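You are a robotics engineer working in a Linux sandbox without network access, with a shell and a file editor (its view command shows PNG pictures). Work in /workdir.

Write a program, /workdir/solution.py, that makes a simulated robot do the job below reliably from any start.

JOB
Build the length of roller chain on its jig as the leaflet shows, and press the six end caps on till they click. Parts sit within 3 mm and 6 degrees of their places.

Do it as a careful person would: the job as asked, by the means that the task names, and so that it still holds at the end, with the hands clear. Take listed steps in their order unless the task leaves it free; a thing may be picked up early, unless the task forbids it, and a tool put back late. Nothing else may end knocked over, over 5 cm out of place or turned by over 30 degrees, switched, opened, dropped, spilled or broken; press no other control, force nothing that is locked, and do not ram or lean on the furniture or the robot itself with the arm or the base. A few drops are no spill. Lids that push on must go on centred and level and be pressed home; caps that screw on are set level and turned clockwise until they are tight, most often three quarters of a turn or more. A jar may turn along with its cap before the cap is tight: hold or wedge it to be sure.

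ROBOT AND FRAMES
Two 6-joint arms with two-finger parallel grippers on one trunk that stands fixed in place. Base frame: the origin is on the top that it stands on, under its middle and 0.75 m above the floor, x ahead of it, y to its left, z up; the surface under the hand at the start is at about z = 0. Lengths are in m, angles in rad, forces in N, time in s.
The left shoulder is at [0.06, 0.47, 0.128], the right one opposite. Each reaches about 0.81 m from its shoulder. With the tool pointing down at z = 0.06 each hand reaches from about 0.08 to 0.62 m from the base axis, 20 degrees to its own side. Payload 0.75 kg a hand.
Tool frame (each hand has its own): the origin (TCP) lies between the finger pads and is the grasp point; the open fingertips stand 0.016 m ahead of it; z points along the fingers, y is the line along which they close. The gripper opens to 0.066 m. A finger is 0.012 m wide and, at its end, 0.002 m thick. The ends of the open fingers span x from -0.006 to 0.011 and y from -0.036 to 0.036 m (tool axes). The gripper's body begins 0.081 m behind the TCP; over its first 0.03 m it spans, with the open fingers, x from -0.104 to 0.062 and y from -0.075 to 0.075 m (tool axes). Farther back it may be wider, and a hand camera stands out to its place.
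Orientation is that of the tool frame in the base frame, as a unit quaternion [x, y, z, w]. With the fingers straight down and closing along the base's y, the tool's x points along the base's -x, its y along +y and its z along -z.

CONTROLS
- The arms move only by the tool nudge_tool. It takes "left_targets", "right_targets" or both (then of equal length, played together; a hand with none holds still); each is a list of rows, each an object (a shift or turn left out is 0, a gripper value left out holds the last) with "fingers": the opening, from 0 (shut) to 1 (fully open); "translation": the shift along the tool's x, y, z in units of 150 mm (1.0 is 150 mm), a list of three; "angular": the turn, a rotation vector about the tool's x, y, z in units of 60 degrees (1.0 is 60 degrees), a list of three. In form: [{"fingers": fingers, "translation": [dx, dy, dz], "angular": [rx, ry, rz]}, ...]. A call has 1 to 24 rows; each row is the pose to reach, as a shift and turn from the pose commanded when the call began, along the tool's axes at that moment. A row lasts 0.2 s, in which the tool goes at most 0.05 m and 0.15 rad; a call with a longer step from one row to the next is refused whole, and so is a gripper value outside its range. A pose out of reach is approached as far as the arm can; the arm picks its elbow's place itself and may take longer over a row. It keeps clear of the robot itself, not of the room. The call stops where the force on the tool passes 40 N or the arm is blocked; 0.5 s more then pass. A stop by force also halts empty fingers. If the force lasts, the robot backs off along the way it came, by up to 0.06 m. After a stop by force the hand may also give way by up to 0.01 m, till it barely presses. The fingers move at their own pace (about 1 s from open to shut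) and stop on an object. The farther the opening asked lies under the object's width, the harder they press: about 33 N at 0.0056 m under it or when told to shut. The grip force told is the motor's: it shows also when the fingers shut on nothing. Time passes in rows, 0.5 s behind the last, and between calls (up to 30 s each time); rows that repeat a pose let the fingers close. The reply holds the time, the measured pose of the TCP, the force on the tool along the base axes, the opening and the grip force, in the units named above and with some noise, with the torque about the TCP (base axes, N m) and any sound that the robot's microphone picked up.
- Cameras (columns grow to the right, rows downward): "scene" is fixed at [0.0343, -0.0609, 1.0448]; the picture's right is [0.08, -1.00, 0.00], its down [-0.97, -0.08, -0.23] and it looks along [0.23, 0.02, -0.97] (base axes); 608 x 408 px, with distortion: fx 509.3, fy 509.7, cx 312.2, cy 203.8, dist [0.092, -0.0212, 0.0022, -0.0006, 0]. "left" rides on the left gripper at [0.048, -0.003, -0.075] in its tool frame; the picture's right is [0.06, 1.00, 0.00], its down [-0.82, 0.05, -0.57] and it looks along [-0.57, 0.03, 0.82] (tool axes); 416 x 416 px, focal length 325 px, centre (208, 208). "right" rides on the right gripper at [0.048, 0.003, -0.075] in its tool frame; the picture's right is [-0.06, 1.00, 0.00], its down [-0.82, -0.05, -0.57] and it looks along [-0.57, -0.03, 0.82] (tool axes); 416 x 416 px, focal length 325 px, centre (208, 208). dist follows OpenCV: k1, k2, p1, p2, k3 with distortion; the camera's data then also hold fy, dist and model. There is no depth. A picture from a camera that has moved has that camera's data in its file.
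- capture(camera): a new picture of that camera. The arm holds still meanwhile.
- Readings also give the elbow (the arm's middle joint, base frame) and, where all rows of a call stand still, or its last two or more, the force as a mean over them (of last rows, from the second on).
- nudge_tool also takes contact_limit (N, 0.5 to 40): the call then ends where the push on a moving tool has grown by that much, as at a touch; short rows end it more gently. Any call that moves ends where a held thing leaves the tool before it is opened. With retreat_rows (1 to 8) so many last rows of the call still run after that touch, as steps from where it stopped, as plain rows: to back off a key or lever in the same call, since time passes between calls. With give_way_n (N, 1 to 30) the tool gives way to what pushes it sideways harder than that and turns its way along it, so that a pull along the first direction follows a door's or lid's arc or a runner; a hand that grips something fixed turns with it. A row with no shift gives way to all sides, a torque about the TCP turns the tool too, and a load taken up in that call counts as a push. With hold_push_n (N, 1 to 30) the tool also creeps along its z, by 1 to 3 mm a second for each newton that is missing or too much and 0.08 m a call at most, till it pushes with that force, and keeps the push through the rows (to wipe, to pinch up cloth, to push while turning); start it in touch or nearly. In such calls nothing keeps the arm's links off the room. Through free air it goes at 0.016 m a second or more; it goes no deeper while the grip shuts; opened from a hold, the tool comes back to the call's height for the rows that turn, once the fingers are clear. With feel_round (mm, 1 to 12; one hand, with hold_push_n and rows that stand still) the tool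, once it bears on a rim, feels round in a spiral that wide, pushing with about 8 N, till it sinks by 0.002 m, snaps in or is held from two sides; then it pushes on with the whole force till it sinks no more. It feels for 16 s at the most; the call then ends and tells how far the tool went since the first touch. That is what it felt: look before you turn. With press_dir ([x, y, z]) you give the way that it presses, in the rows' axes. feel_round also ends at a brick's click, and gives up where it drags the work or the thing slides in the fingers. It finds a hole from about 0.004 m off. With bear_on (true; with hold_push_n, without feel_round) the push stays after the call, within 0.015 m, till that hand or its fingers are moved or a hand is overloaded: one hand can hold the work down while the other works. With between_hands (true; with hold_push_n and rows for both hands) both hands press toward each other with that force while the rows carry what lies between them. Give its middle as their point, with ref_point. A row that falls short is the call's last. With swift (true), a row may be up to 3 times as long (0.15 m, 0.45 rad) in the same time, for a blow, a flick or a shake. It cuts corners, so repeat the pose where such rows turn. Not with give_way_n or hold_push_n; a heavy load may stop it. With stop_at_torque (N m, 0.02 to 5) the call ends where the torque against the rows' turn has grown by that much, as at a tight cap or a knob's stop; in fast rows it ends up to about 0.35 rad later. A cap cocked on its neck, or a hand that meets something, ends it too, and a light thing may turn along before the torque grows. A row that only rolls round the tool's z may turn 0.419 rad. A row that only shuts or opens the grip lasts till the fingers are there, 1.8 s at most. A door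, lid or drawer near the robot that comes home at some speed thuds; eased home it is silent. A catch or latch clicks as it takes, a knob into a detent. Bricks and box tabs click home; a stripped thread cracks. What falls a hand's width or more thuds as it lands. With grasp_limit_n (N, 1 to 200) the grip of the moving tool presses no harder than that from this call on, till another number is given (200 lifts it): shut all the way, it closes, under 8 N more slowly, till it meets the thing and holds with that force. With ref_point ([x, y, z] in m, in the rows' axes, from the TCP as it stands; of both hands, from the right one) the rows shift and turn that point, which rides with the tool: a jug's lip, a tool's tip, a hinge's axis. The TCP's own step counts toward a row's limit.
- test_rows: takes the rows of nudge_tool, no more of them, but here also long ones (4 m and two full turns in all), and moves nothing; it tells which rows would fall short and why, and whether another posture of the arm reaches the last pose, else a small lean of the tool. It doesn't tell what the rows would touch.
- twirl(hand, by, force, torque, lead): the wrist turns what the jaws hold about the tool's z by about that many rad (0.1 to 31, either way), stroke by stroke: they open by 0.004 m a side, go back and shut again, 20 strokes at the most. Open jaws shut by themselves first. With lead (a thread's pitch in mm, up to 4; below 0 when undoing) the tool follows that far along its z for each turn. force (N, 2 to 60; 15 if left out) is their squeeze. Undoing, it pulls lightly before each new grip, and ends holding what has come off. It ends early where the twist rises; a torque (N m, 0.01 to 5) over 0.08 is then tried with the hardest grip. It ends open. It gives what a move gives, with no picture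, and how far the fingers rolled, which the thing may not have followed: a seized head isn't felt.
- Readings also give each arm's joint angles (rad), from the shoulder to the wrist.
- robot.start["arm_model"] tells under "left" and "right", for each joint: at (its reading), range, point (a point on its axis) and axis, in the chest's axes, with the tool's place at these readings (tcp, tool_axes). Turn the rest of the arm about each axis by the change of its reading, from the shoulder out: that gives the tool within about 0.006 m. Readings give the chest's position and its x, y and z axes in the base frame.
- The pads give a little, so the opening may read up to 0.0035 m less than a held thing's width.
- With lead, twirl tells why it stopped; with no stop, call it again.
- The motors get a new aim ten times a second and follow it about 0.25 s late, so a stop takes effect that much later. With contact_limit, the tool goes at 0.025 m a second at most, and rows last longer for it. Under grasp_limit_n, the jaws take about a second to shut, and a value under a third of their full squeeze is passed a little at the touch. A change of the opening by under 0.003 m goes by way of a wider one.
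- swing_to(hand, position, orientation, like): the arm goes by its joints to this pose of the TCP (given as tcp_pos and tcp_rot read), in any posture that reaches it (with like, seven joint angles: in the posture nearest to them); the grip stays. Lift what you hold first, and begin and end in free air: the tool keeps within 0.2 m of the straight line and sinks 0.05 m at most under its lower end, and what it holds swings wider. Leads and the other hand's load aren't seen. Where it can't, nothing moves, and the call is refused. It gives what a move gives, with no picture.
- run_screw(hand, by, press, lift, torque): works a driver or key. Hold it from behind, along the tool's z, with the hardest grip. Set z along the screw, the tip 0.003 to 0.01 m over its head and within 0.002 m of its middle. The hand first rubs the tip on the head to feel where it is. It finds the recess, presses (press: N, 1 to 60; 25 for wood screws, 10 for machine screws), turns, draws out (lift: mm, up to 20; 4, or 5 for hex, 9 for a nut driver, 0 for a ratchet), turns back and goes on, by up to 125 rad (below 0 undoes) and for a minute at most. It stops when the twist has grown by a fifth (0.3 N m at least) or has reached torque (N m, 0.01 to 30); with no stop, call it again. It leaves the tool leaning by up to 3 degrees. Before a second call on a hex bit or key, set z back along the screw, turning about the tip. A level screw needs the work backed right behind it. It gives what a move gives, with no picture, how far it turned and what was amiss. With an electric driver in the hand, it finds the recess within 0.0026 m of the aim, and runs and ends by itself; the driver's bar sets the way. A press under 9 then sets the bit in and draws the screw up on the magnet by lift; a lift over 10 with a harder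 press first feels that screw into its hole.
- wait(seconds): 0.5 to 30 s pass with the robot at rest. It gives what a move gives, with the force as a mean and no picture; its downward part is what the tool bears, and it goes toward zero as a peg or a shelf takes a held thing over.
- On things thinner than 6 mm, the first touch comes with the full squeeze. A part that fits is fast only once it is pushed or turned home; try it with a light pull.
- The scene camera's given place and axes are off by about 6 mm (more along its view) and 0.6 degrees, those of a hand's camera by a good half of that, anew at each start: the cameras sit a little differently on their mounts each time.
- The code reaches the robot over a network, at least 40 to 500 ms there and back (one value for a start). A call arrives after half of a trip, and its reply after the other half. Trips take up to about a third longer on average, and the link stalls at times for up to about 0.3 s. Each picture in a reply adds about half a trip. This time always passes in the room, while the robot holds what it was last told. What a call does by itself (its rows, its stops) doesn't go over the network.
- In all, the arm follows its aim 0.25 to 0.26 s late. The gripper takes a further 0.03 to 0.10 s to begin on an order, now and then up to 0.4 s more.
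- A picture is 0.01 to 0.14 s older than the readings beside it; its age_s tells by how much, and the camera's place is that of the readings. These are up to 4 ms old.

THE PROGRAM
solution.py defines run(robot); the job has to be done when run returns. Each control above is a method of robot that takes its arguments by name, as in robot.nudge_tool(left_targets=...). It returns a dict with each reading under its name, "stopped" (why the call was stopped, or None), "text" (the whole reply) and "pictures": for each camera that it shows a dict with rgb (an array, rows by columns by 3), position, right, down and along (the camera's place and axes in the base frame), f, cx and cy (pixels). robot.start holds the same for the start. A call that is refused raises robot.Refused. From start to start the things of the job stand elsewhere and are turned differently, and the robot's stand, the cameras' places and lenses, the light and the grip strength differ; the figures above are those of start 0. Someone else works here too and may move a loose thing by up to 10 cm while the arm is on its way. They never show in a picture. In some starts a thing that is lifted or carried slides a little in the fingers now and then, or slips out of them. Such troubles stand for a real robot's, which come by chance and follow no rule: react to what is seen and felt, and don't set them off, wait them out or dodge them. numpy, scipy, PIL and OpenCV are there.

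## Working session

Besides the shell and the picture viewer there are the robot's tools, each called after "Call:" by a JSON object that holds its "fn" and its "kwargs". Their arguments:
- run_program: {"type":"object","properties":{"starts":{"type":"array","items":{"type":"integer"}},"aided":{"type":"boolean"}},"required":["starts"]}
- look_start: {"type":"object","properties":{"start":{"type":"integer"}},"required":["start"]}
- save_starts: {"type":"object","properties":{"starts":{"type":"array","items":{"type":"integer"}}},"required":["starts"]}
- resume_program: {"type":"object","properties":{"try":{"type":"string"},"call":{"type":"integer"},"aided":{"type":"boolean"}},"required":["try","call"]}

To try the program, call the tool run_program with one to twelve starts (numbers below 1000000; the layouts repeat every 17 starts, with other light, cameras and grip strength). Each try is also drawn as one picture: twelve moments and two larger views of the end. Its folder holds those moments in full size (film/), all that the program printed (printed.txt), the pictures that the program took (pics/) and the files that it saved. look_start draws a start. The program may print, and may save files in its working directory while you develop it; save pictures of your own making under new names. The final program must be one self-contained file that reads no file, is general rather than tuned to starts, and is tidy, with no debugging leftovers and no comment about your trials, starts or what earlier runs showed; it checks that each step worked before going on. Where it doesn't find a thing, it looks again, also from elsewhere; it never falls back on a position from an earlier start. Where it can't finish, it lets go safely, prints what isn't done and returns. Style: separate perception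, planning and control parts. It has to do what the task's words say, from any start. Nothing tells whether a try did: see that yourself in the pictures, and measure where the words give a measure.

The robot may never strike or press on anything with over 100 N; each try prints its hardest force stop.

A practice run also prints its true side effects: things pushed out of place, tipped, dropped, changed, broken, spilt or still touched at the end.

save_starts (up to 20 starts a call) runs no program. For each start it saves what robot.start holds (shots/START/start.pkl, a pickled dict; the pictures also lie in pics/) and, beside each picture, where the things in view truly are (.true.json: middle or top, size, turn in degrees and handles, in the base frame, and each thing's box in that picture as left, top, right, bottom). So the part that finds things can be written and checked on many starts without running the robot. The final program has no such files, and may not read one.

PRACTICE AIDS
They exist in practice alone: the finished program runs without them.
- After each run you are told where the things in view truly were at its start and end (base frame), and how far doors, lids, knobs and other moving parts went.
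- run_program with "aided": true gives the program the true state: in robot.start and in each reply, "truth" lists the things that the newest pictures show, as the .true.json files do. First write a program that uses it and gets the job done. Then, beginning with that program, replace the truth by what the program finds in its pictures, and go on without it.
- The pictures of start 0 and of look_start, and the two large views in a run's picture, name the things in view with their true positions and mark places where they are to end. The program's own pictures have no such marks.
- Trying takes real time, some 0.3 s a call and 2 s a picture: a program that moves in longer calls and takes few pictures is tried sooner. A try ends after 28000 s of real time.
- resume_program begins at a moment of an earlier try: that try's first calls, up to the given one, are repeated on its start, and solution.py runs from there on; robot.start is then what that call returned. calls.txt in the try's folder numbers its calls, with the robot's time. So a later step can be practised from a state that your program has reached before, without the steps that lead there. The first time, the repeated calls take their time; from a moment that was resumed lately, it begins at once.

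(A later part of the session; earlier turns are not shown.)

View /tmp/m0.png

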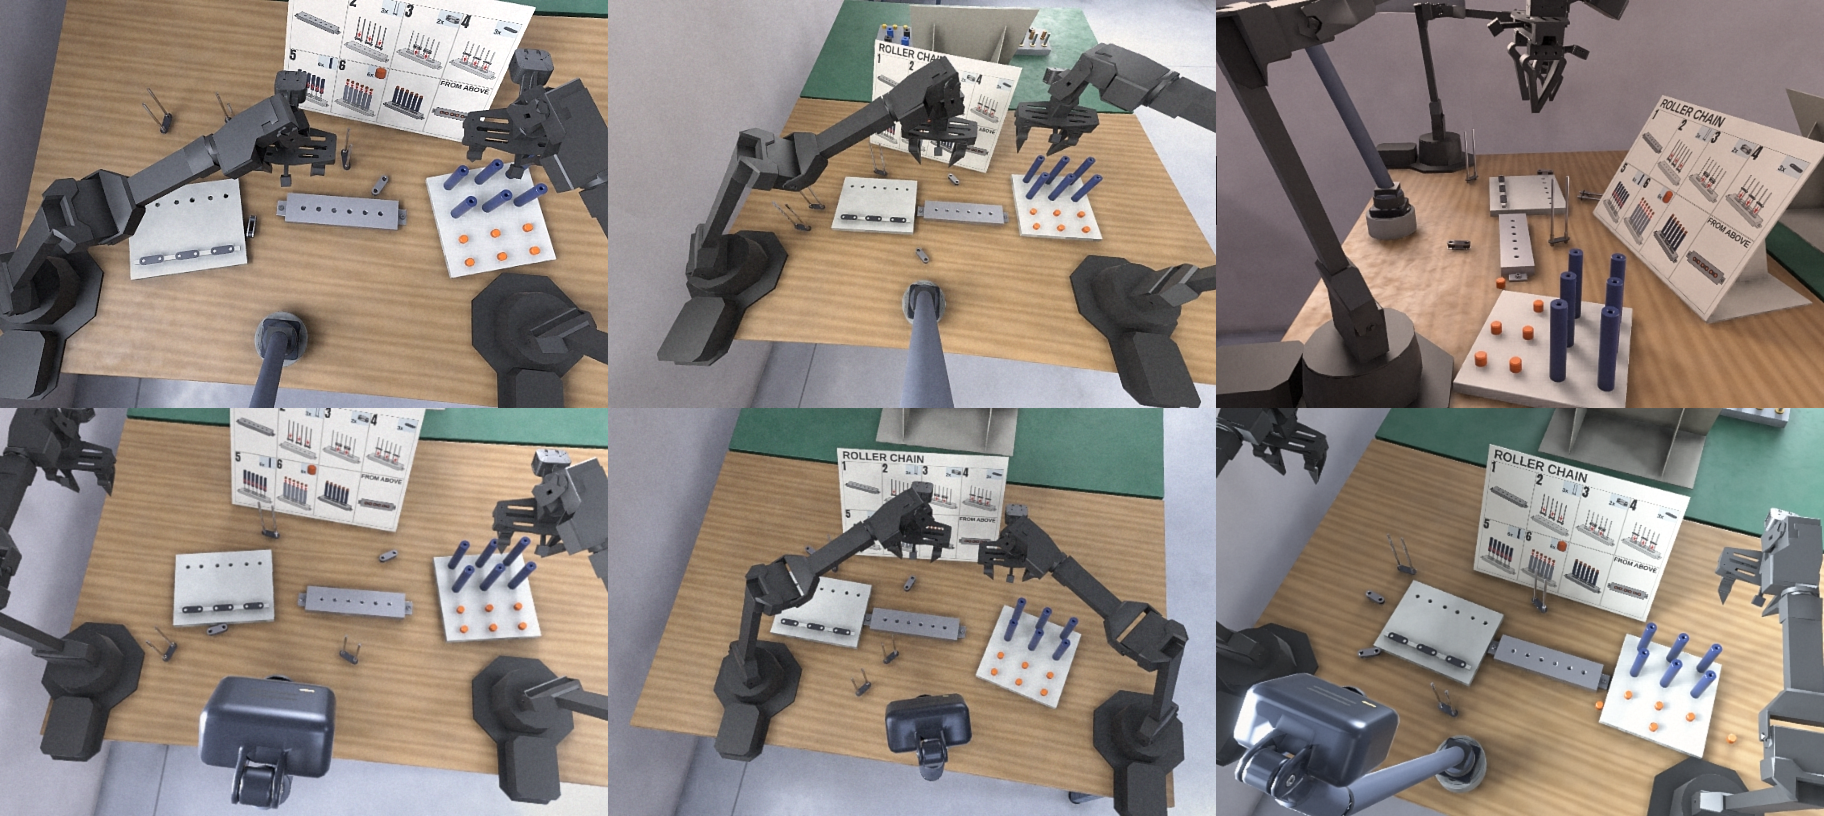

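View /tmp/m1.png

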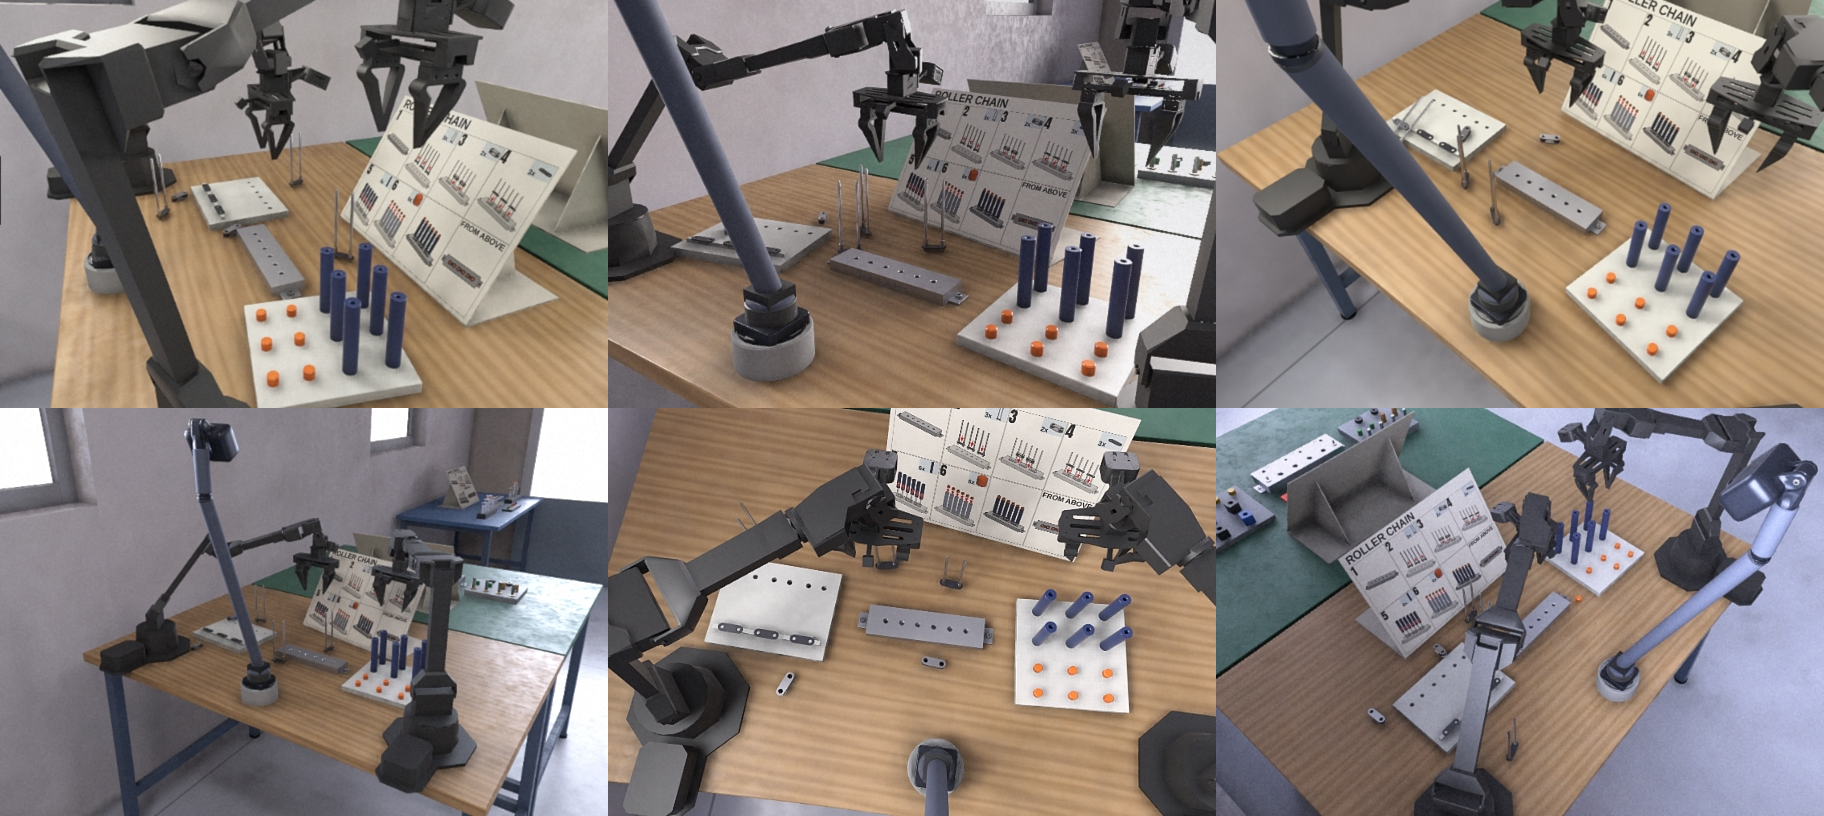

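View /tmp/m2.png

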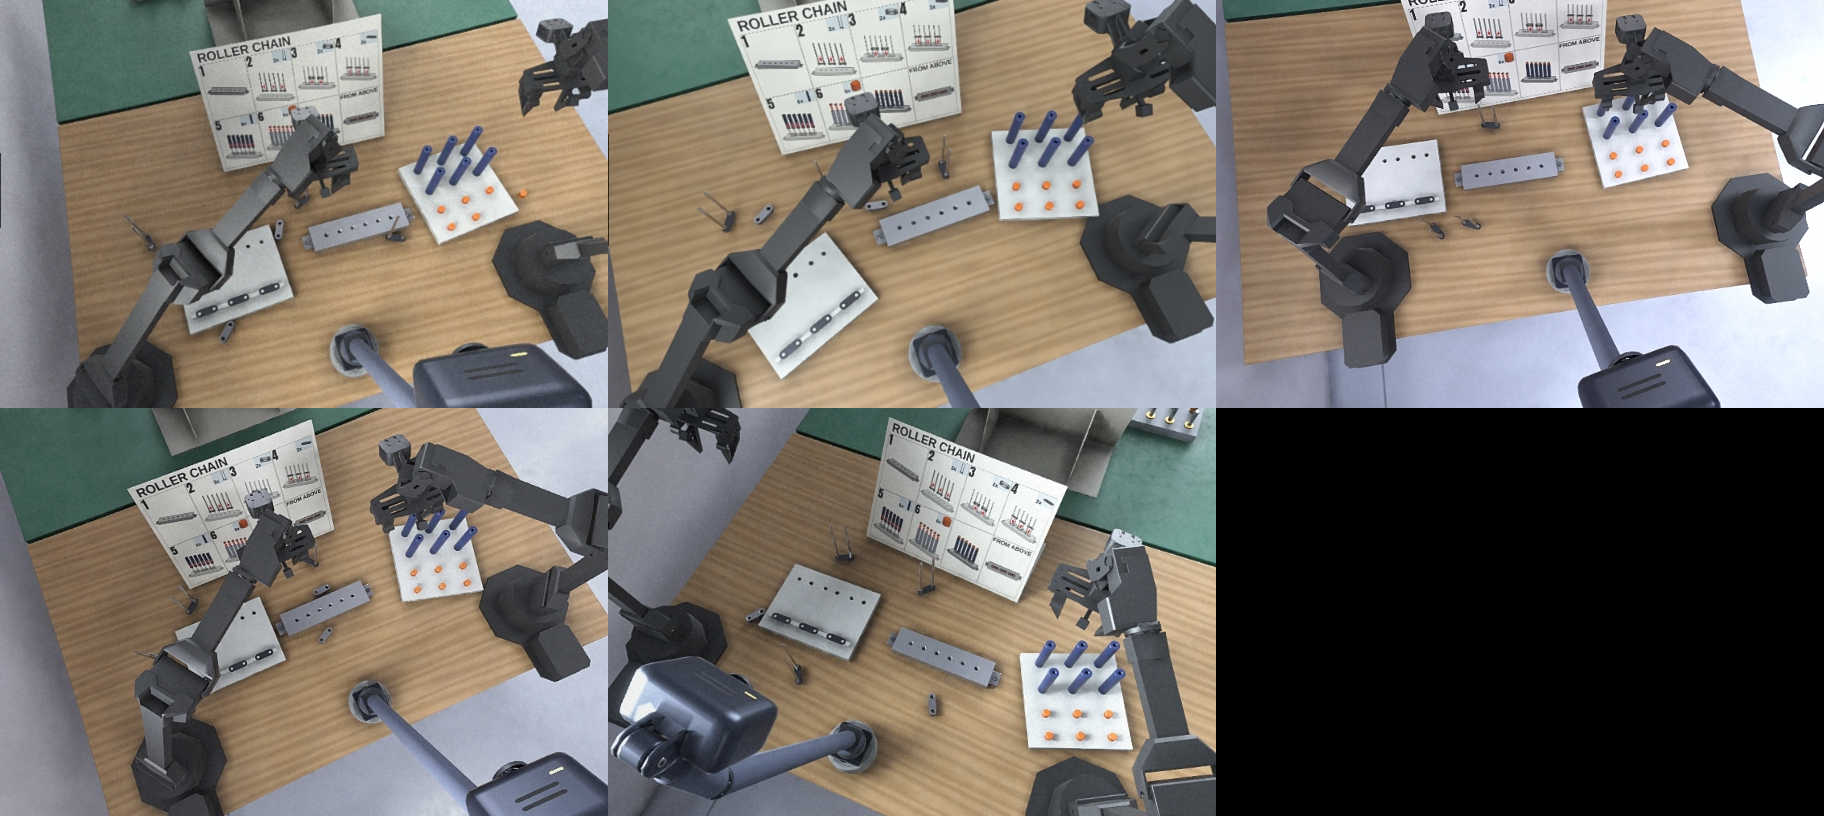

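```bash
cd /workdir; python3 -c "import torch" ; python3 -c "import mujoco"; python3 -c "import numba"; which gcc g++ cc; free -g; pip list 2>/dev/null | head -40
mkdir -p dev
cat > dev/base.py <<'E'
import pickle
import numpy as np
from scipy.spatial.transform import Rotation as Rot

def down(yaw=0.0, pitch=0.0):
    """Tool pointing down, turned by yaw about the vertical; pitch > 0 tips the fingers away from the camera's side."""
    return (Rot.from_euler('z', yaw) * Rot.from_euler('y', np.pi - pitch)).as_matrix()

class Dev:
    def __init__(self, robot):
        self.r = robot
        self.last = robot.start
        self.log = [('start', {}, robot.start)]
    def call(self, name, **kw):
        try:
            rep = getattr(self.r, name)(**kw)
        except self.r.Refused as e:
            print('refused', name, e)
            return None
        self.log.append((name, kw, rep))
        if 'left_tcp_pos' in rep:
            self.last = rep
        return rep
    def pose(self, s):
        return np.array(self.last[s + '_tcp_pos']), Rot.from_quat(self.last[s + '_tcp_rot']).as_matrix()
    def move(self, s, p, R, fingers=None, step=0.03, astep=0.12, hold=1, **kw):
        while True:
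            p0, R0 = self.pose(s)
            d = R0.T @ (np.array(p) - p0)
            a = Rot.from_matrix(R0.T @ R).as_rotvec()
            n = max(1, int(np.ceil(max(np.linalg.norm(d) / step, np.linalg.norm(a) / astep))))
            m = min(n, 24 - hold)
            rows = [dict(translation=list(d * (i + 1) / n / 0.15), angular=list(a * (i + 1) / n / (np.pi / 3))) for i in range(m)]
            rows += [dict(rows[-1]) for _ in range(hold)]
            if fingers is not None:
                for r in rows: r['fingers'] = fingers
            rep = self.call('nudge_tool', **{s + '_targets': rows}, **kw)
            if m == n or rep is None or rep['stopped']:
                return rep
    def err(self, s, p, R):
        p0, R0 = self.pose(s)
        return np.round((p0 - p) * 1000, 1), np.round(np.degrees(Rot.from_matrix(R0 @ R.T).as_rotvec()), 2)
    def snap(self, cam):
        return self.call('capture', camera=cam)
    def save(self):
        pickle.dump(self.log, open('log.pkl', 'wb'))
E
cat > dev/e1.py <<'E'
def run(robot):
    d = Dev(robot)
    print(robot.start['text'])
    print(robot.start.keys())
    s = 'left'
    def go(p, R):
        p = np.array(p)
        for i in range(2):
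            rep = d.move(s, p, R)
            print(p, d.err(s, p, R), rep['stopped'], list(rep.get('pictures', {})))
        rep = d.snap(s)
        return rep
    p0, _ = d.pose(s)
    go([0.25, 0.2, 0.25], down())
    print(d.log[-2][2]['text'])
    print(d.log[-1][2]['text'])
    go([0.26, -0.06, 0.25], down())
    go([0.26, -0.06, 0.15], down())
    go([0.26, -0.06, 0.08], down())
    go([0.26, -0.0, 0.06], down())
    go([0.30, -0.0, 0.2], down(0, 0.5))
    go([0.36, -0.05, 0.15], down(0, 0.5))
    go([0.30, 0.119, 0.2], down(0, 0.3))
    go([0.425, 0.119, 0.2], down(0, 0.0))
    go([0.33, 0.119, 0.2], down(0, 0.0))
    go([0.37, 0.119, 0.06], down(0, 0.5))
    go([0.39, 0.119, 0.03], down(0, 0.5))
    go([0.3, 0.119, 0.2], down(0, 0.0))
    go([0.216, 0.204, 0.08], down(0, 0.0))
    go([0.216, 0.204, 0.05], down(0, 0.0))
    go([0.168, 0.213, 0.05], down(0.4, 0.0))
    go([0.25, 0.2, 0.25], down())
    s = 'right'
    go([0.26, -0.35, 0.25], down())
    go([0.313, -0.333, 0.16], down())
    go([0.212, -0.348, 0.16], down())
    go([0.212, -0.348, 0.06], down())
    go([0.212, -0.348, 0.25], down())
    go([0.36, -0.174, 0.2], down())
    go([0.37, -0.174, 0.04], down(0, 0.3))
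    d.save()
E
cat dev/base.py dev/e1.py > solution.py
```

```text
               total        used        free      shared  buff/cache   available
Mem:               3           0           3           0           0           3
Swap:              0           0           0Traceback (most recent call last):
  File "<string>", line 1, in <module>
    import torch
ModuleNotFoundError: No module named 'torch'
Traceback (most recent call last):
  File "<string>", line 1, in <module>
    import numba
ModuleNotFoundError: No module named 'numba'
which: no gcc in (/usr/local/sbin:/usr/local/bin:/usr/sbin:/usr/bin:/sbin:/bin)
which: no g++ in (/usr/local/sbin:/usr/local/bin:/usr/sbin:/usr/bin:/sbin:/bin)
which: no cc in (/usr/local/sbin:/usr/local/bin:/usr/sbin:/usr/bin:/sbin:/bin)
```

Call:
{"fn": "run_program", "kwargs": {"starts": [3], "aided": true}}

```text
start 3: the program ran to its end; ended at 78 s after 72 calls; force stops 0; side effects: none; picture: runs/003_start3/film.png
truly, at the start (base frame, m): pin link middle [0.425, 0.119, 0.073], turned -102.0 degrees; outer plate middle [0.206, 0.273, 0.025], turned -82.0 degrees; pin link middle [0.106, 0.31, 0.073], turned -20.0 degrees; outer plate middle [0.216, 0.204, 0.025], turned -82.0 degrees; pin link middle [0.127, -0.093, 0.073], turned -119.0 degrees; outer plate middle [0.227, 0.135, 0.025], turned -82.0 degrees; inner link middle [0.168, 0.213, 0.007], turned -67.0 degrees; inner link middle [0.39, -0.174, 0.007], turned -60.0 degrees; conveyor roller middle [0.313, -0.333, 0.07], turned -82.0 degrees; conveyor roller middle [0.323, -0.398, 0.07], turned -82.0 degrees; conveyor roller middle [0.332, -0.462, 0.07], turned -82.0 degrees; conveyor roller middle [0.373, -0.324, 0.07], turned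 -82.0 degrees; conveyor roller middle [0.382, -0.389, 0.07], turned -82.0 degrees; conveyor roller middle [0.392, -0.453, 0.07], turned -82.0 degrees; end cap middle [0.212, -0.348, 0.023], turned -82.0 degrees; end cap middle [0.222, -0.412, 0.023], turned -82.0 degrees
truly, at the end (base frame, m): pin link middle [0.425, 0.119, 0.073], turned -102.0 degrees; outer plate middle [0.206, 0.273, 0.025], turned -82.0 degrees; pin link middle [0.106, 0.31, 0.073], turned -20.0 degrees; outer plate middle [0.216, 0.204, 0.025], turned -82.0 degrees; pin link middle [0.127, -0.093, 0.073], turned -119.0 degrees; outer plate middle [0.227, 0.135, 0.025], turned -82.0 degrees; inner link middle [0.168, 0.213, 0.007], turned -67.0 degrees; inner link middle [0.39, -0.174, 0.007], turned -60.0 degrees; conveyor roller middle [0.313, -0.333, 0.07], turned -82.0 degrees; conveyor roller middle [0.323, -0.398, 0.07], turned -82.0 degrees; conveyor roller middle [0.373, -0.324, 0.07], turned -82.0 degrees; conveyor roller middle [0.382, -0.389, 0.07], turned -82.0 degrees; conveyor roller middle [0.392, -0.453, 0.07], turned -82.0 degrees; end cap middle [0.212, -0.348, 0.023], turned -82.0 degrees; end cap middle [0.222, -0.412, 0.023], turned -82.0 degrees; end cap middle [0.231, -0.477, 0.023], turned -82.0 degrees
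 0.119 0.2  ] (array([ 0.1, -2.3, -0.9]), array([ 0.  ,  0.  , -0.11])) None []
[0.37  0.119 0.06 ] (array([ 1.9,  2.5, 13.2]), array([-0.73, -0.9 ,  0.52])) None []
[0.37  0.119 0.06 ] (array([-1.3, -0.7,  0.2]), array([-0.3 , -0.06, -0.2 ])) None []
[0.39  0.119 0.03 ] (array([-3.1,  2.4, -3.9]), array([ 0.5 ,  0.41, -0.11])) None []
[0.39  0.119 0.03 ] (array([ 0.4,  0.7, -0.8]), array([ 0.14,  0.16, -0.08])) None []
[0.3   0.119 0.2  ] (array([  2.1,  -2.6, -11. ]), array([1.15, 0.23, 0.11])) None []
[0.3   0.119 0.2  ] (array([-0.2,  0.5,  0.4]), array([0.11, 0.11, 0.11])) None []
[0.216 0.204 0.08 ] (array([ 1.3, -3.1,  4. ]), array([-0.69, -0.46,  0.11])) None []
[0.216 0.204 0.08 ] (array([-0.8, -0.1,  0.1]), array([-0.46, -0.23, -0.23])) None []
[0.216 0.204 0.05 ] (array([-0.2, -1.4,  5.8]), array([-0.69, -0.46, -0.23])) None []
[0.216 0.204 0.05 ] (array([-0.2, -0.5,  0.5]), array([-0.11, -0.11,  0.11])) None []
[0.168 0.213 0.05 ] (array([ 2.3,  1.5, -3.4]), array([ 0.85,  0.41, -0.07])) None []
[0.168 0.213 0.05 ] (array([ 0.7, -0.1,  0.1]), array([ 0.07,  0.25, -0.07])) None []
[0.25 0.2  0.25] (array([-4.7,  4.3, -2.7]), array([-0.34, -0.11,  0.46])) None []
[0.25 0.2  0.25] (array([-0.3,  0.1,  1.1]), array([-0.23,  0.  , -0.11])) None []
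[ 0.26 -0.35  0.25] (array([2.3, 1.1, 0.8]), array([-0.23,  0.23, -0.  ])) None []
[ 0.26 -0.35  0.25] (array([0. , 0.4, 0.2]), array([0.23, 0.  , 0.  ])) None []
[ 0.313 -0.333  0.16 ] (array([-0.7, -0.9,  2.5]), array([ 0.57, -0.69,  0.  ])) None []
[ 0.313 -0.333  0.16 ] (array([-0.3, -1.3, -1.9]), array([ 0.  ,  0.11, -0.11])) None []
[ 0.212 -0.348  0.16 ] (array([2.5, 1.9, 0.4]), array([-0.34,  0.11, -0.11])) None []
[ 0.212 -0.348  0.16 ] (array([-0.5,  0.3, -0.1]), array([-0.34,  0.23, -0.23])) None []
[ 0.212 -0.348  0.06 ] (array([ 1. , -2. ,  0.3]), array([ 0.23, -0.57,  0.34])) None []
[ 0.212 -0.348  0.06 ] (array([-0.1, -2. , -2.3]), array([-0.11,  0.11, -0.11])) None []
[ 0.212 -0.348  0.25 ] (array([-1.4,  2.7, -1.6]), array([-0.46,  0.57,  0.11])) None []
[ 0.212 -0.348  0.25 ] (array([-0.5,  0.9,  0.2]), array([-0.  ,  0.23,  0.11])) None []
[ 0.36  -0.174  0.2  ] (array([-1.4, -2.3,  3.5]), array([ 0.11, -0.23,  0.  ])) None []
[ 0.36  -0.174  0.2  ] (array([-1.2, -1.2,  0.9]), array([-0.11,  0.11, -0.  ])) None []
[ 0.37  -0.174  0.04 ] (array([5.7, 2.6, 3.5]), array([ 0.64, -0.53, -0.37])) None []
[ 0.37  -0.174  0.04 ] (array([ 1.3,  0.9, -0.8]), array([-0.02, -0.3 ,  0.11])) None []
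```

```bash
cd /workdir; ls runs/003_start3 runs/003_start3/*/ | head -60; head -c 3000 runs/003_start3/printed.txt; head -20 runs/003_start3/calls.txt | cut -c1-250; python3 -c "import matplotlib; print(matplotlib.__version__)"; python3 --version
```

```text
runs/003_start3:
calls.txt
film
film.png
log.pkl
pics
printed.txt
solution.py

runs/003_start3/film/:
00_0s.png
01_7s.png
02_18s.png
03_25s.png
04_31s.png
05_37s.png
06_50s.png
07_55s.png
08_61s.png
09_66s.png
10_77s.png
11_78s.png

runs/003_start3/pics/:
000_left.json
000_left.png
000_right.json
000_right.png
000_scene.json
000_scene.png
003_left.json
003_left.png
007_left.json
007_left.png
010_left.json
010_left.png
014_left.json
014_left.png
017_left.json
017_left.png
021_left.json
021_left.png
024_left.json
024_left.png
028_left.json
028_left.png
031_left.json
031_left.png
035_left.json
035_left.png
038_left.json
038_left.png
042_left.json
042_left.png
045_left.json
045_left.png
049_left.json
049_left.png
052_left.json
052_left.png
time: 0.0
left_tcp_pos: [0.3953, 0.4703, 0.2033]
left_tcp_rot: [0.002, 1.0, 0.001, -0.006]
left_ft_force: [-0.4, -0.3, 0.3]
left_wrist_torque: [0.0, 0.0, 0.02]
left_opening: 0.066
left_gripper_force: 0.1
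left_joint angles: [0.002, -0.066, 0.0, 1.731, -0.002, 1.491, -0.005]
left_elbow: [0.0992, 0.47, 0.4311]
right_tcp_pos: [0.2722, -0.369, 0.3029]
right_tcp_rot: [-0.001, 1.0, -0.002, -0.005]
right_ft_force: [0.9, -0.1, 0.1]
right_wrist_torque: [0.0, -0.01, -0.02]
right_opening: 0.066
right_gripper_force: 0.0
right_joint angles: [0.443, -0.372, 0.0, 1.696, 0.002, 1.831, 0.442]
right_elbow: [0.012, -0.4929, 0.429]
chest position: [0.0001, 0.0001, 0.1281]
chest axes: [[1.0, 0.0004, 0.0], [-0.0004, 1.0, 0.0], [0.0, 0.0, 1.0]]
dict_keys(['stopped', 'text', 'time', 'left_tcp_pos', 'left_tcp_rot', 'left_ft_force', 'left_wrist_torque', 'left_opening', 'left_gripper_force', 'left_joint angles', 'left_elbow', 'right_tcp_pos', 'right_tcp_rot', 'right_ft_force', 'right_wrist_torque', 'right_opening', 'right_gripper_force', 'right_joint angles', 'right_elbow', 'chest position', 'chest axes', 'truth', 'pictures', 'arm_model'])
[0.25 0.2  0.25] (array([-1.5,  1. , -2.4]), array([ 0.57, -0.23, -0.11])) None []
[0.25 0.2  0.25] (array([-0.3, -0.3,  0.1]), array([ 0.34, -0.34,  0.  ])) None []
time: 4.1
left_tcp_pos: [0.2497, 0.1997, 0.2501]
left_tcp_rot: [0.0, 1.0, 0.003, 0.003]
left_ft_force: [-5.3, 5.4, -4.9]
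left_wrist_torque: [-0.18, -0.18, 0.03]
left_opening: 0.066
left_gripper_force: 0.1
left_joint angles: [0.963, -0.093, 0.0, 1.606, -0.009, 1.634, 0.962]
left_elbow: [0.0779, 0.4439, 0.4319]
right_tcp_pos: [0.2721, -0.3693, 0.3029]
right_tcp_rot: [-0.001, 1.0, -0.003, -0.005]
right_ft_force: [-2.3, -0.6, -1.6]
right_wrist_torque: [0.11, -0.1, 0.03]
right_opening: 0.066
right_gripper_force: 0.0
right_joint angles: [0.443, -0.372, 0.0, 1.695, 0.0, 1.831, 0.442]
right_elbow: [0.012, -0.4929, 0.429]
left joints allow a turn about the tool's z of: [4.014, -2.094]
chest position: [0.0001, 0.0001, 0.1281]
chest axes: [[1.0, 0.0, 0.0], [0.0, 1.0, 0.0], [0.0, 0.0, 1.0]]
taken
[ 0.26 -0.06  0.25] (array([-1.4, 57.1,  0.9]), array([-0.  , -0.11,  0.11])) None []
[ 0.26 -0.06  0.25] (array([-1.4, 56.8,  0.3]), array([-0.  ,  0.  ,  0.11])) None []
[ 0.26 -0.06  0.15] (array([-2.6,  2.9,  0.1]), array([ 0.23, -0.11, -0.23])) None []
[ 0.26 -0.06  0.15] (array([-2.6,  2.8,  0.1]), array([ 0.23, -0.11, -0.23])) None []
[ 0.26 -0.06  0.08] (array([  1.4,  -3.6, -10.6]), array([0.57, 0.11, 0.  ])) None []
[ 0.26 -0.06  0.08] (array([-0.6,  1.2, -6.7]), array([0.46, 0.11, 0.  ])) None []
[ 0.26 -0.    0.06] (array([0.6, 0. , 3. ]), array([-0.34,  0.23,  0.57])) None []
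[ 0.26 -0.    0.06] (array([0. , 0.6, 0.8]), array([-0.34,  0.11, -0.11])) None []
[ 0.3 -0.   0.2] (array([-2.8,  1.3, -1.7]), array([ 0.64,  0.27, -0.66])) None []
[ 0.3 -0.   0.2] (array([-1.8,  0. ,  5.3]), array([-0.25, -0.17,  0.05])) None []
[ 0.36 -0.05  0.15] (array([2.9, 0.6, 8.6]), array([-1.17, -0.51 3.0 s nudge_tool
2 4.1 s nudge_tool
3 4.4 s capture
4 6.9 s nudge_tool
5 7.8 s nudge_tool
6 8.0 s capture
7 9.7 s nudge_tool
8 10.6 s nudge_tool
9 10.8 s capture
10 12.4 s nudge_tool
11 13.4 s nudge_tool
12 13.6 s capture
13 15.2 s nudge_tool
14 16.3 s nudge_tool
15 16.4 s capture
16 18.4 s nudge_tool
17 19.5 s nudge_tool
18 19.7 s capture
19 21.5 s nudge_tool
20 22.6 s nudge_tool
Python 3.13.15Traceback (most recent call last):
  File "<string>", line 1, in <module>
    import matplotlib; print(matplotlib.__version__)
    ^^^^^^^^^^^^^^^^^
ModuleNotFoundError: No module named 'matplotlib'
```

View /workdir/runs/003_start3/film.png

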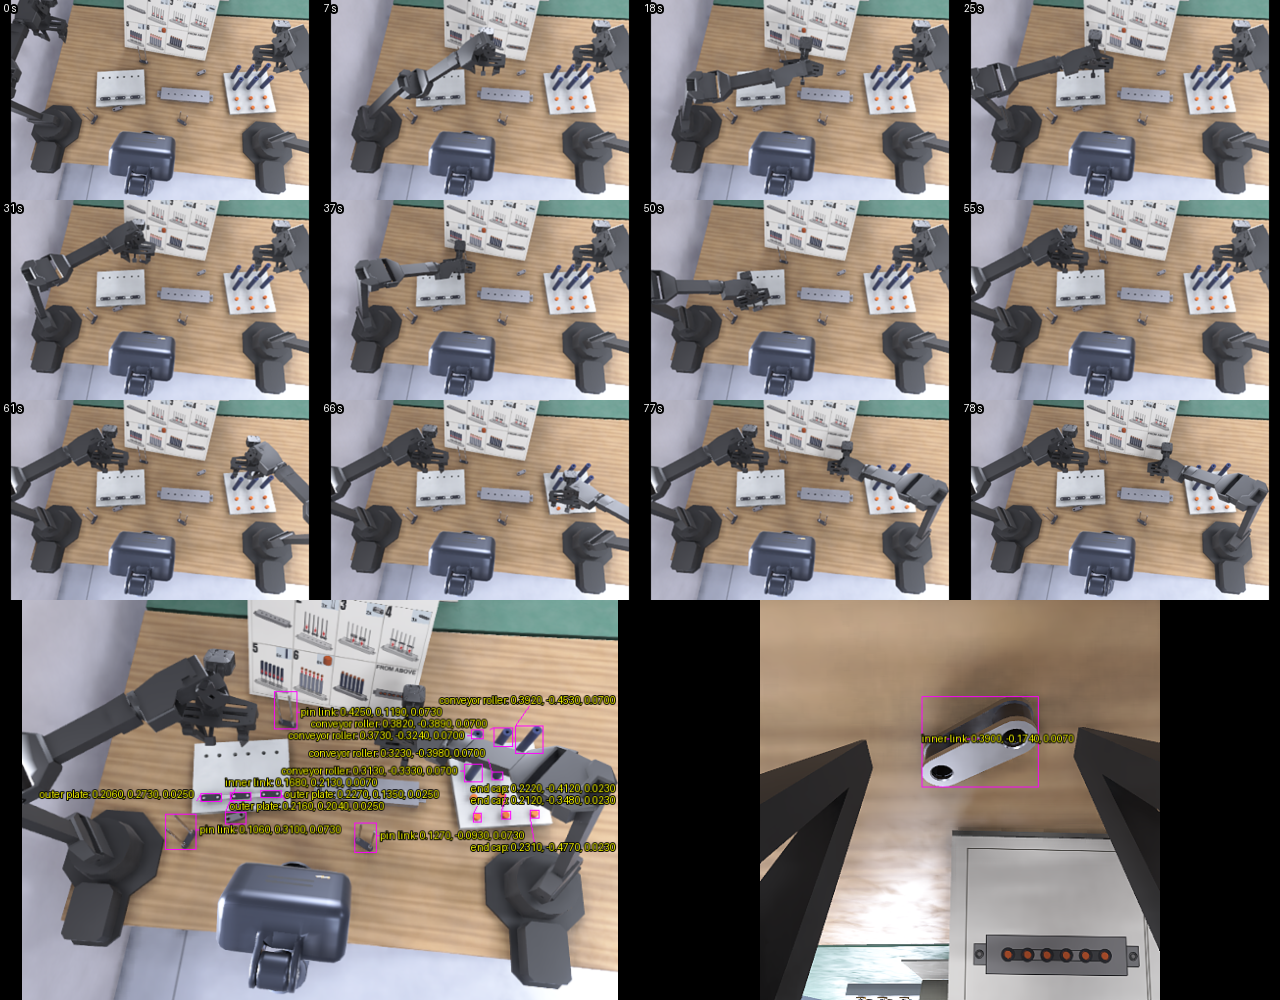

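```bash
cd /workdir; cat > dev/mont.py <<'E'
import sys, glob, os
from PIL import Image, ImageDraw
def mont(files, out, cols=4, size=416, rot=True):
    rows=(len(files)+cols-1)//cols
    W=Image.new('RGB',(size*cols,size*rows))
    for i,f in enumerate(files):
        im=Image.open(f).convert('RGB')
        if im.size[0]==im.size[1]:
            if rot: im=im.rotate(180)
            im=im.resize((size,size),Image.LANCZOS)
        else: im=im.resize((size,int(size*im.size[1]/im.size[0])),Image.LANCZOS)
        ImageDraw.Draw(im).text((3,3),os.path.basename(f)[:-4],fill=(255,0,0))
        W.paste(im,((i%cols)*size,(i//cols)*size))
    W.save(out)
if __name__=='__main__':
    d=sys.argv[1]; a=int(sys.argv[2]); b=int(sys.argv[3]); cols=int(sys.argv[4]) if len(sys.argv)>4 else 4
    size=int(sys.argv[5]) if len(sys.argv)>5 else 416
    fs=sorted(glob.glob(d+'/pics/*.png'),key=lambda f:int(os.path.basename(f).split('_')[0]))
    print(len(fs))
    mont(fs[a:b],'/tmp/a.png',cols,size)
E
python3 dev/mont.py runs/003_start3 3 15; cp /tmp/a.png /tmp/b.png;python3 dev/mont.py runs/003_start3 15 27
```

```text
27
27
```

View /tmp/b.png

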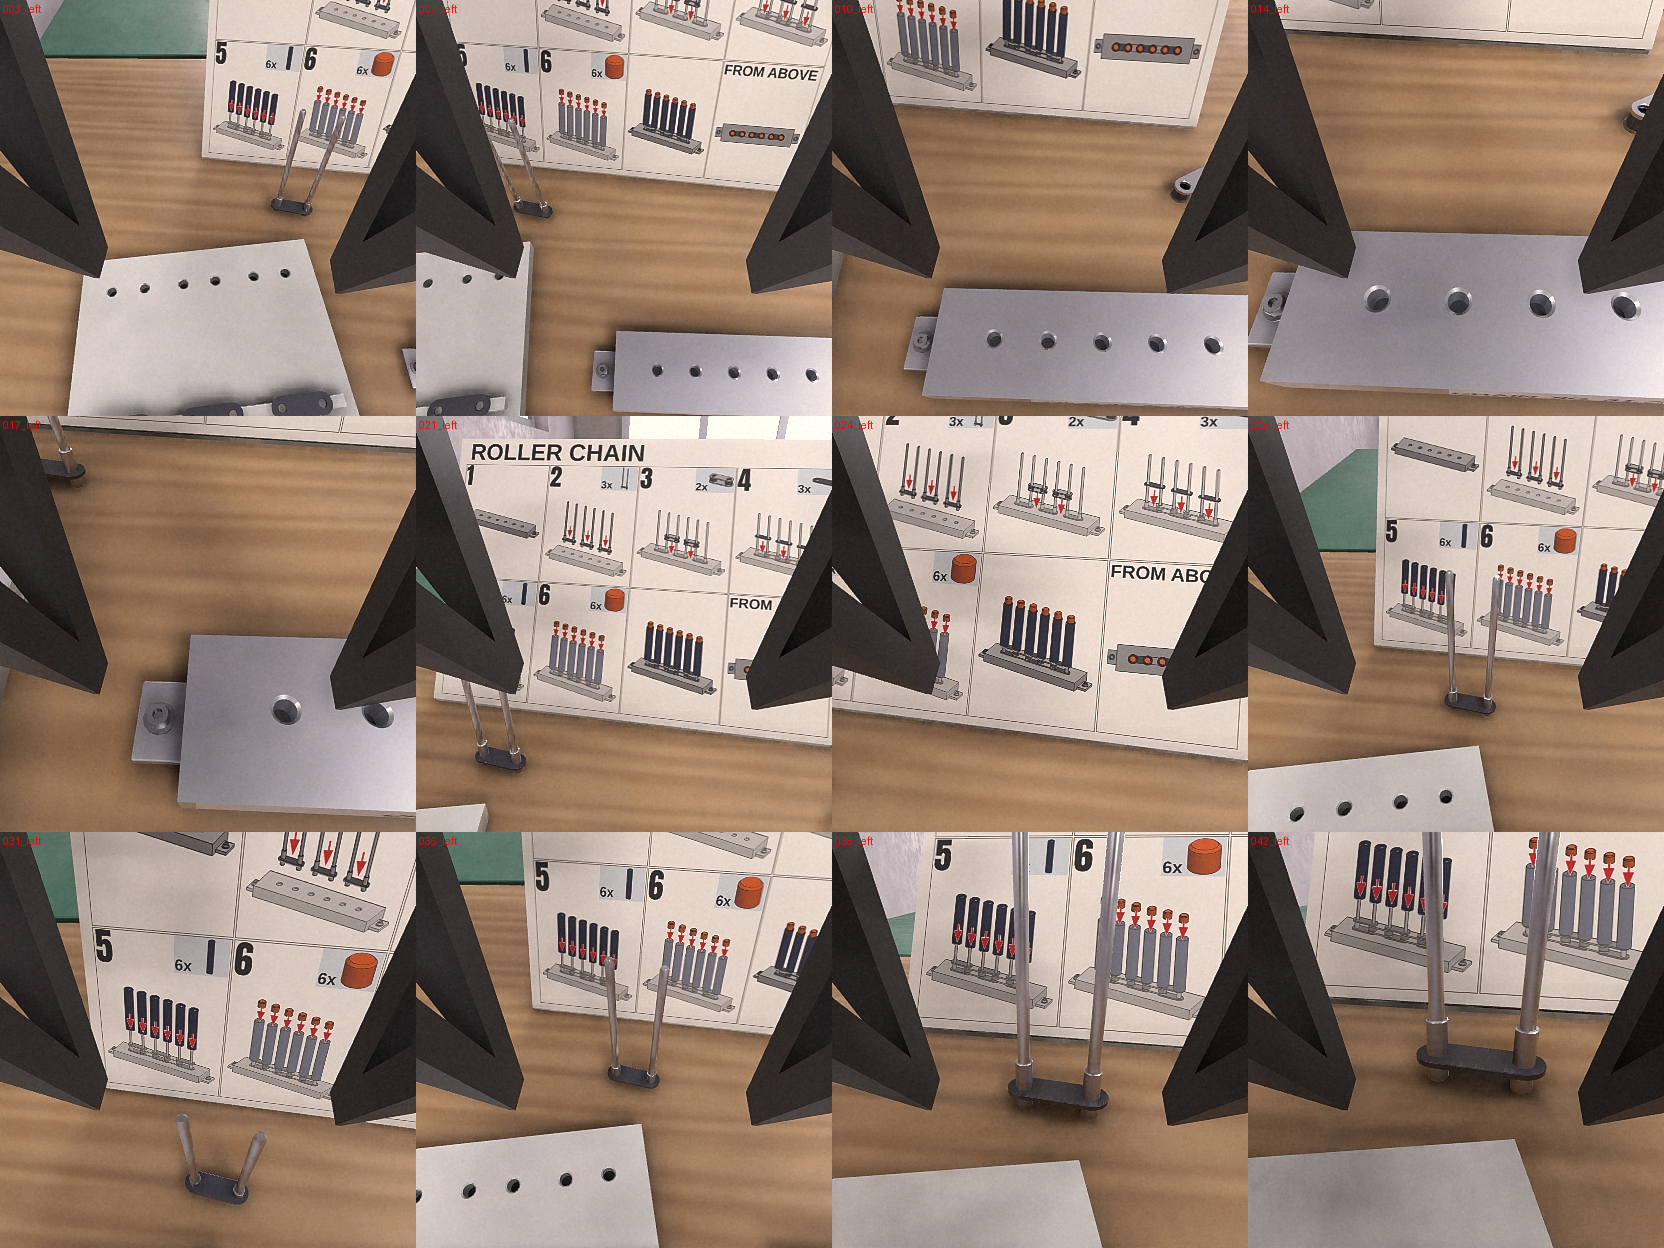

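View /tmp/a.png

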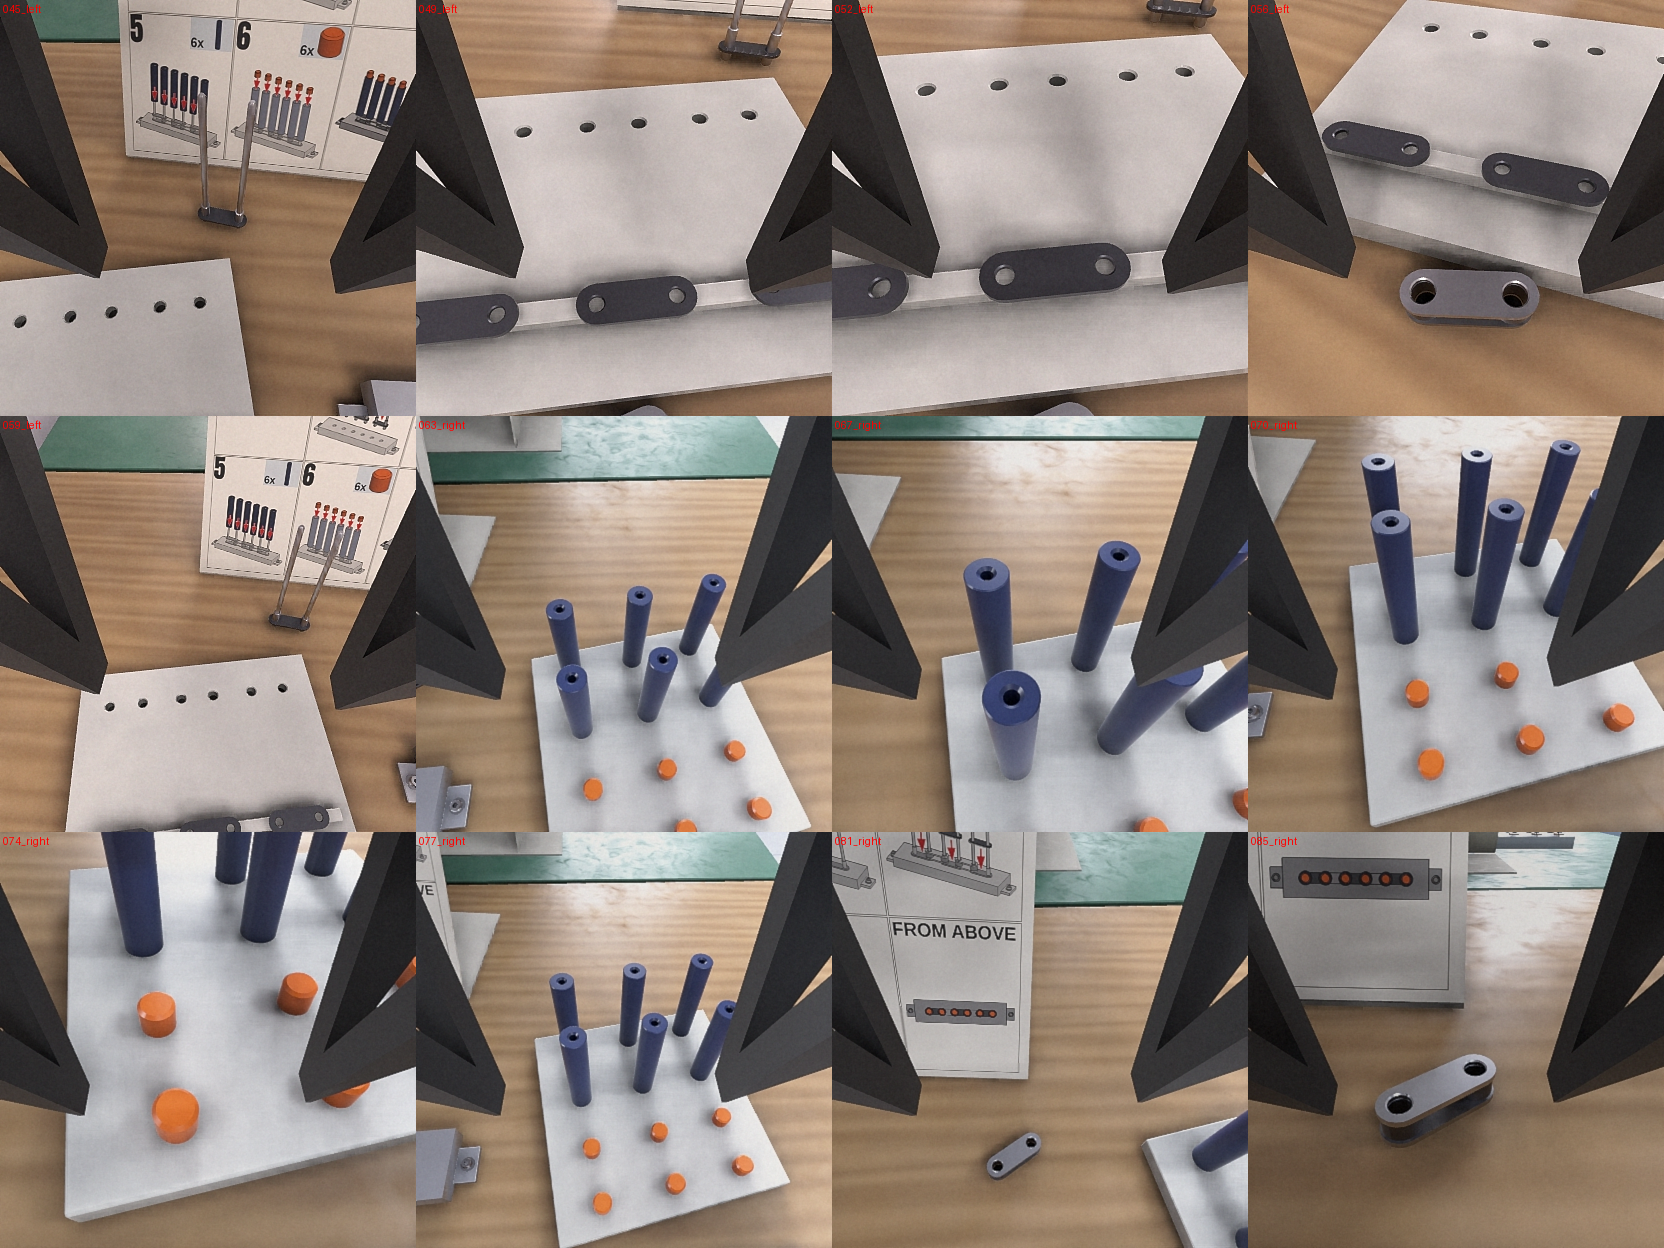

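```bash
cd /workdir; cat > dev/geo.py <<'E'
import pickle, numpy as np, cv2
from scipy.spatial.transform import Rotation as Rot
def camR(p): 
    R=np.array([p['right'],p['down'],p['along']],float).T
    u,_,vt=np.linalg.svd(R); return u@vt
def proj(p,X,R=None,t=None):
    R=camR(p) if R is None else R; t=np.array(p['position']) if t is None else t
    c=(np.atleast_2d(X)-t)@R
    x=c[:,:2]/c[:,2:]
    if 'dist' in p and p['dist'] is not None:
        k1,k2,p1,p2,k3=p['dist'][:5]; r2=(x**2).sum(1); a,b=x.T
        g=1+k1*r2+k2*r2**2+k3*r2**3
        x=np.c_[a*g+2*p1*a*b+p2*(r2+2*a*a), b*g+p1*(r2+2*b*b)+2*p2*a*b]
    return x*[p['f'],p.get('fy',p['f'])]+[p['cx'],p['cy']]
def load(d):
    return pickle.load(open(f'/workdir/runs/{d}/log.pkl','rb'))
E
cat > /tmp/t.py <<'E'
import sys; sys.path.insert(0,'/workdir/dev')
from geo import *
L=load('003_start3')
for i,(n,kw,r) in enumerate(L):
    if n!='capture': continue
    c=kw['camera']; p=r['pictures'][c]
    out=[]
    for t in r['truth'] if isinstance(r['truth'],list) else r['truth'][c]:
        out.append(t)
    if i==3: print(r['truth']); print({k:v for k,v in p.items() if k!='rgb'}); print(r.keys())
    o=[]
    for t in out:
        b=t.get('box')
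        if b is None or min(b)<=0 or max(b)>=415: continue
        if t['name'] in('pin link','conveyor roller'): continue
        u=proj(p,np.array(t['centre']))[0]
        o.append((t['name'][:5],np.round([(b[0]+b[2])/2-u[0],(b[1]+b[3])/2-u[1]]).tolist()))
    print(i,c,r[c+'_tcp_pos'],o)
    R=Rot.from_quat(r[c+'_tcp_rot']).as_matrix()
    if i in(3,27,30,57,60): print('   cam in tool',np.round(R.T@(p['position']-np.array(r[c+'_tcp_pos'])),4),np.round(R.T@camR(p),3).T.tolist())
E
python3 /tmp/t.py
```

```text
[{'name': 'pin link', 'centre': [0.425, 0.119, 0.073], 'size': [0.048, 0.016, 0.145], 'yaw': -102.0, 'tilt': 0, 'foot_top_z': [0.0, 0.145]}, {'name': 'outer plate', 'centre': [0.206, 0.273, 0.025], 'size': [0.047, 0.016, 0.002], 'yaw': -82.0, 'tilt': 0, 'foot_top_z': [0.024, 0.026]}, {'name': 'pin link', 'centre': [0.106, 0.31, 0.073], 'size': [0.048, 0.016, 0.145], 'yaw': -20.0, 'tilt': 0, 'foot_top_z': [0.0, 0.145]}, {'name': 'outer plate', 'centre': [0.216, 0.204, 0.025], 'size': [0.047, 0.016, 0.002], 'yaw': -82.0, 'tilt': 0, 'foot_top_z': [0.024, 0.026]}, {'name': 'pin link', 'centre': [0.127, -0.093, 0.073], 'size': [0.048, 0.016, 0.145], 'yaw': -119.0, 'tilt': 0, 'foot_top_z': [0.0, 0.145]}, {'name': 'outer plate', 'centre': [0.227, 0.135, 0.025], 'size': [0.047, 0.016, 0.002], 'yaw': -82.0, 'tilt': 0, 'foot_top_z': [0.024, 0.026]}, {'name': 'inner link', 'centre': [0.168, 0.213, 0.007], 'size': [0.047, 0.016, 0.014], 'yaw': -67.0, 'tilt': 0, 'foot_top_z': [0.0, 0.014]}, {'name': 'inner link', 'centre': [0.39, -0.174, 0.007], 'size': [0.047, 0.016, 0.014], 'yaw': -60.0, 'tilt': 0, 'foot_top_z': [0.0, 0.014]}, {'name': 'conveyor roller', 'centre': [0.313, -0.333, 0.07], 'size': [0.02, 0.02, 0.108], 'yaw': -82.0, 'tilt': 0, 'foot_top_z': [0.016, 0.124]}, {'name':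 'conveyor roller', 'centre': [0.323, -0.398, 0.07], 'size': [0.02, 0.02, 0.108], 'yaw': -82.0, 'tilt': 0, 'foot_top_z': [0.016, 0.124]}, {'name': 'conveyor roller', 'centre': [0.332, -0.462, 0.07], 'size': [0.02, 0.02, 0.108], 'yaw': -82.0, 'tilt': 0, 'foot_top_z': [0.016, 0.124]}, {'name': 'conveyor roller', 'centre': [0.373, -0.324, 0.07], 'size': [0.02, 0.02, 0.108], 'yaw': -82.0, 'tilt': 0, 'foot_top_z': [0.016, 0.124]}, {'name': 'conveyor roller', 'centre': [0.382, -0.389, 0.07], 'size': [0.02, 0.02, 0.108], 'yaw': -82.0, 'tilt': 0, 'foot_top_z': [0.016, 0.124]}, {'name': 'conveyor roller', 'centre': [0.392, -0.453, 0.07], 'size': [0.02, 0.02, 0.108], 'yaw': -82.0, 'tilt': 0, 'foot_top_z': [0.016, 0.124]}, {'name': 'end cap', 'centre': [0.212, -0.348, 0.023], 'size': [0.016, 0.016, 0.014], 'yaw': -82.0, 'tilt': 0, 'foot_top_z': [0.016, 0.03]}, {'name': 'end cap', 'centre': [0.222, -0.412, 0.023], 'size': [0.016, 0.016, 0.014], 'yaw': -82.0, 'tilt': 0, 'foot_top_z': [0.016, 0.03]}]
{'position': array([0.2016, 0.1974, 0.3244]), 'right': array([-0.059 ,  0.9982,  0.007 ]), 'down': array([0.8125, 0.0439, 0.5813]), 'along': array([ 0.58  ,  0.0401, -0.8137]), 'f': 325.4, 'cx': 208.0, 'cy': 208.0, 'age_s': 0.04}
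dict_keys(['stopped', 'text', 'taken', 'truth', 'pictures'])Traceback (most recent call last):
  File "/tmp/t.py", line 18, in <module>
    print(i,c,r[c+'_tcp_pos'],o)
              ~^^^^^^^^^^^^^^
KeyError: 'left_tcp_pos'
```

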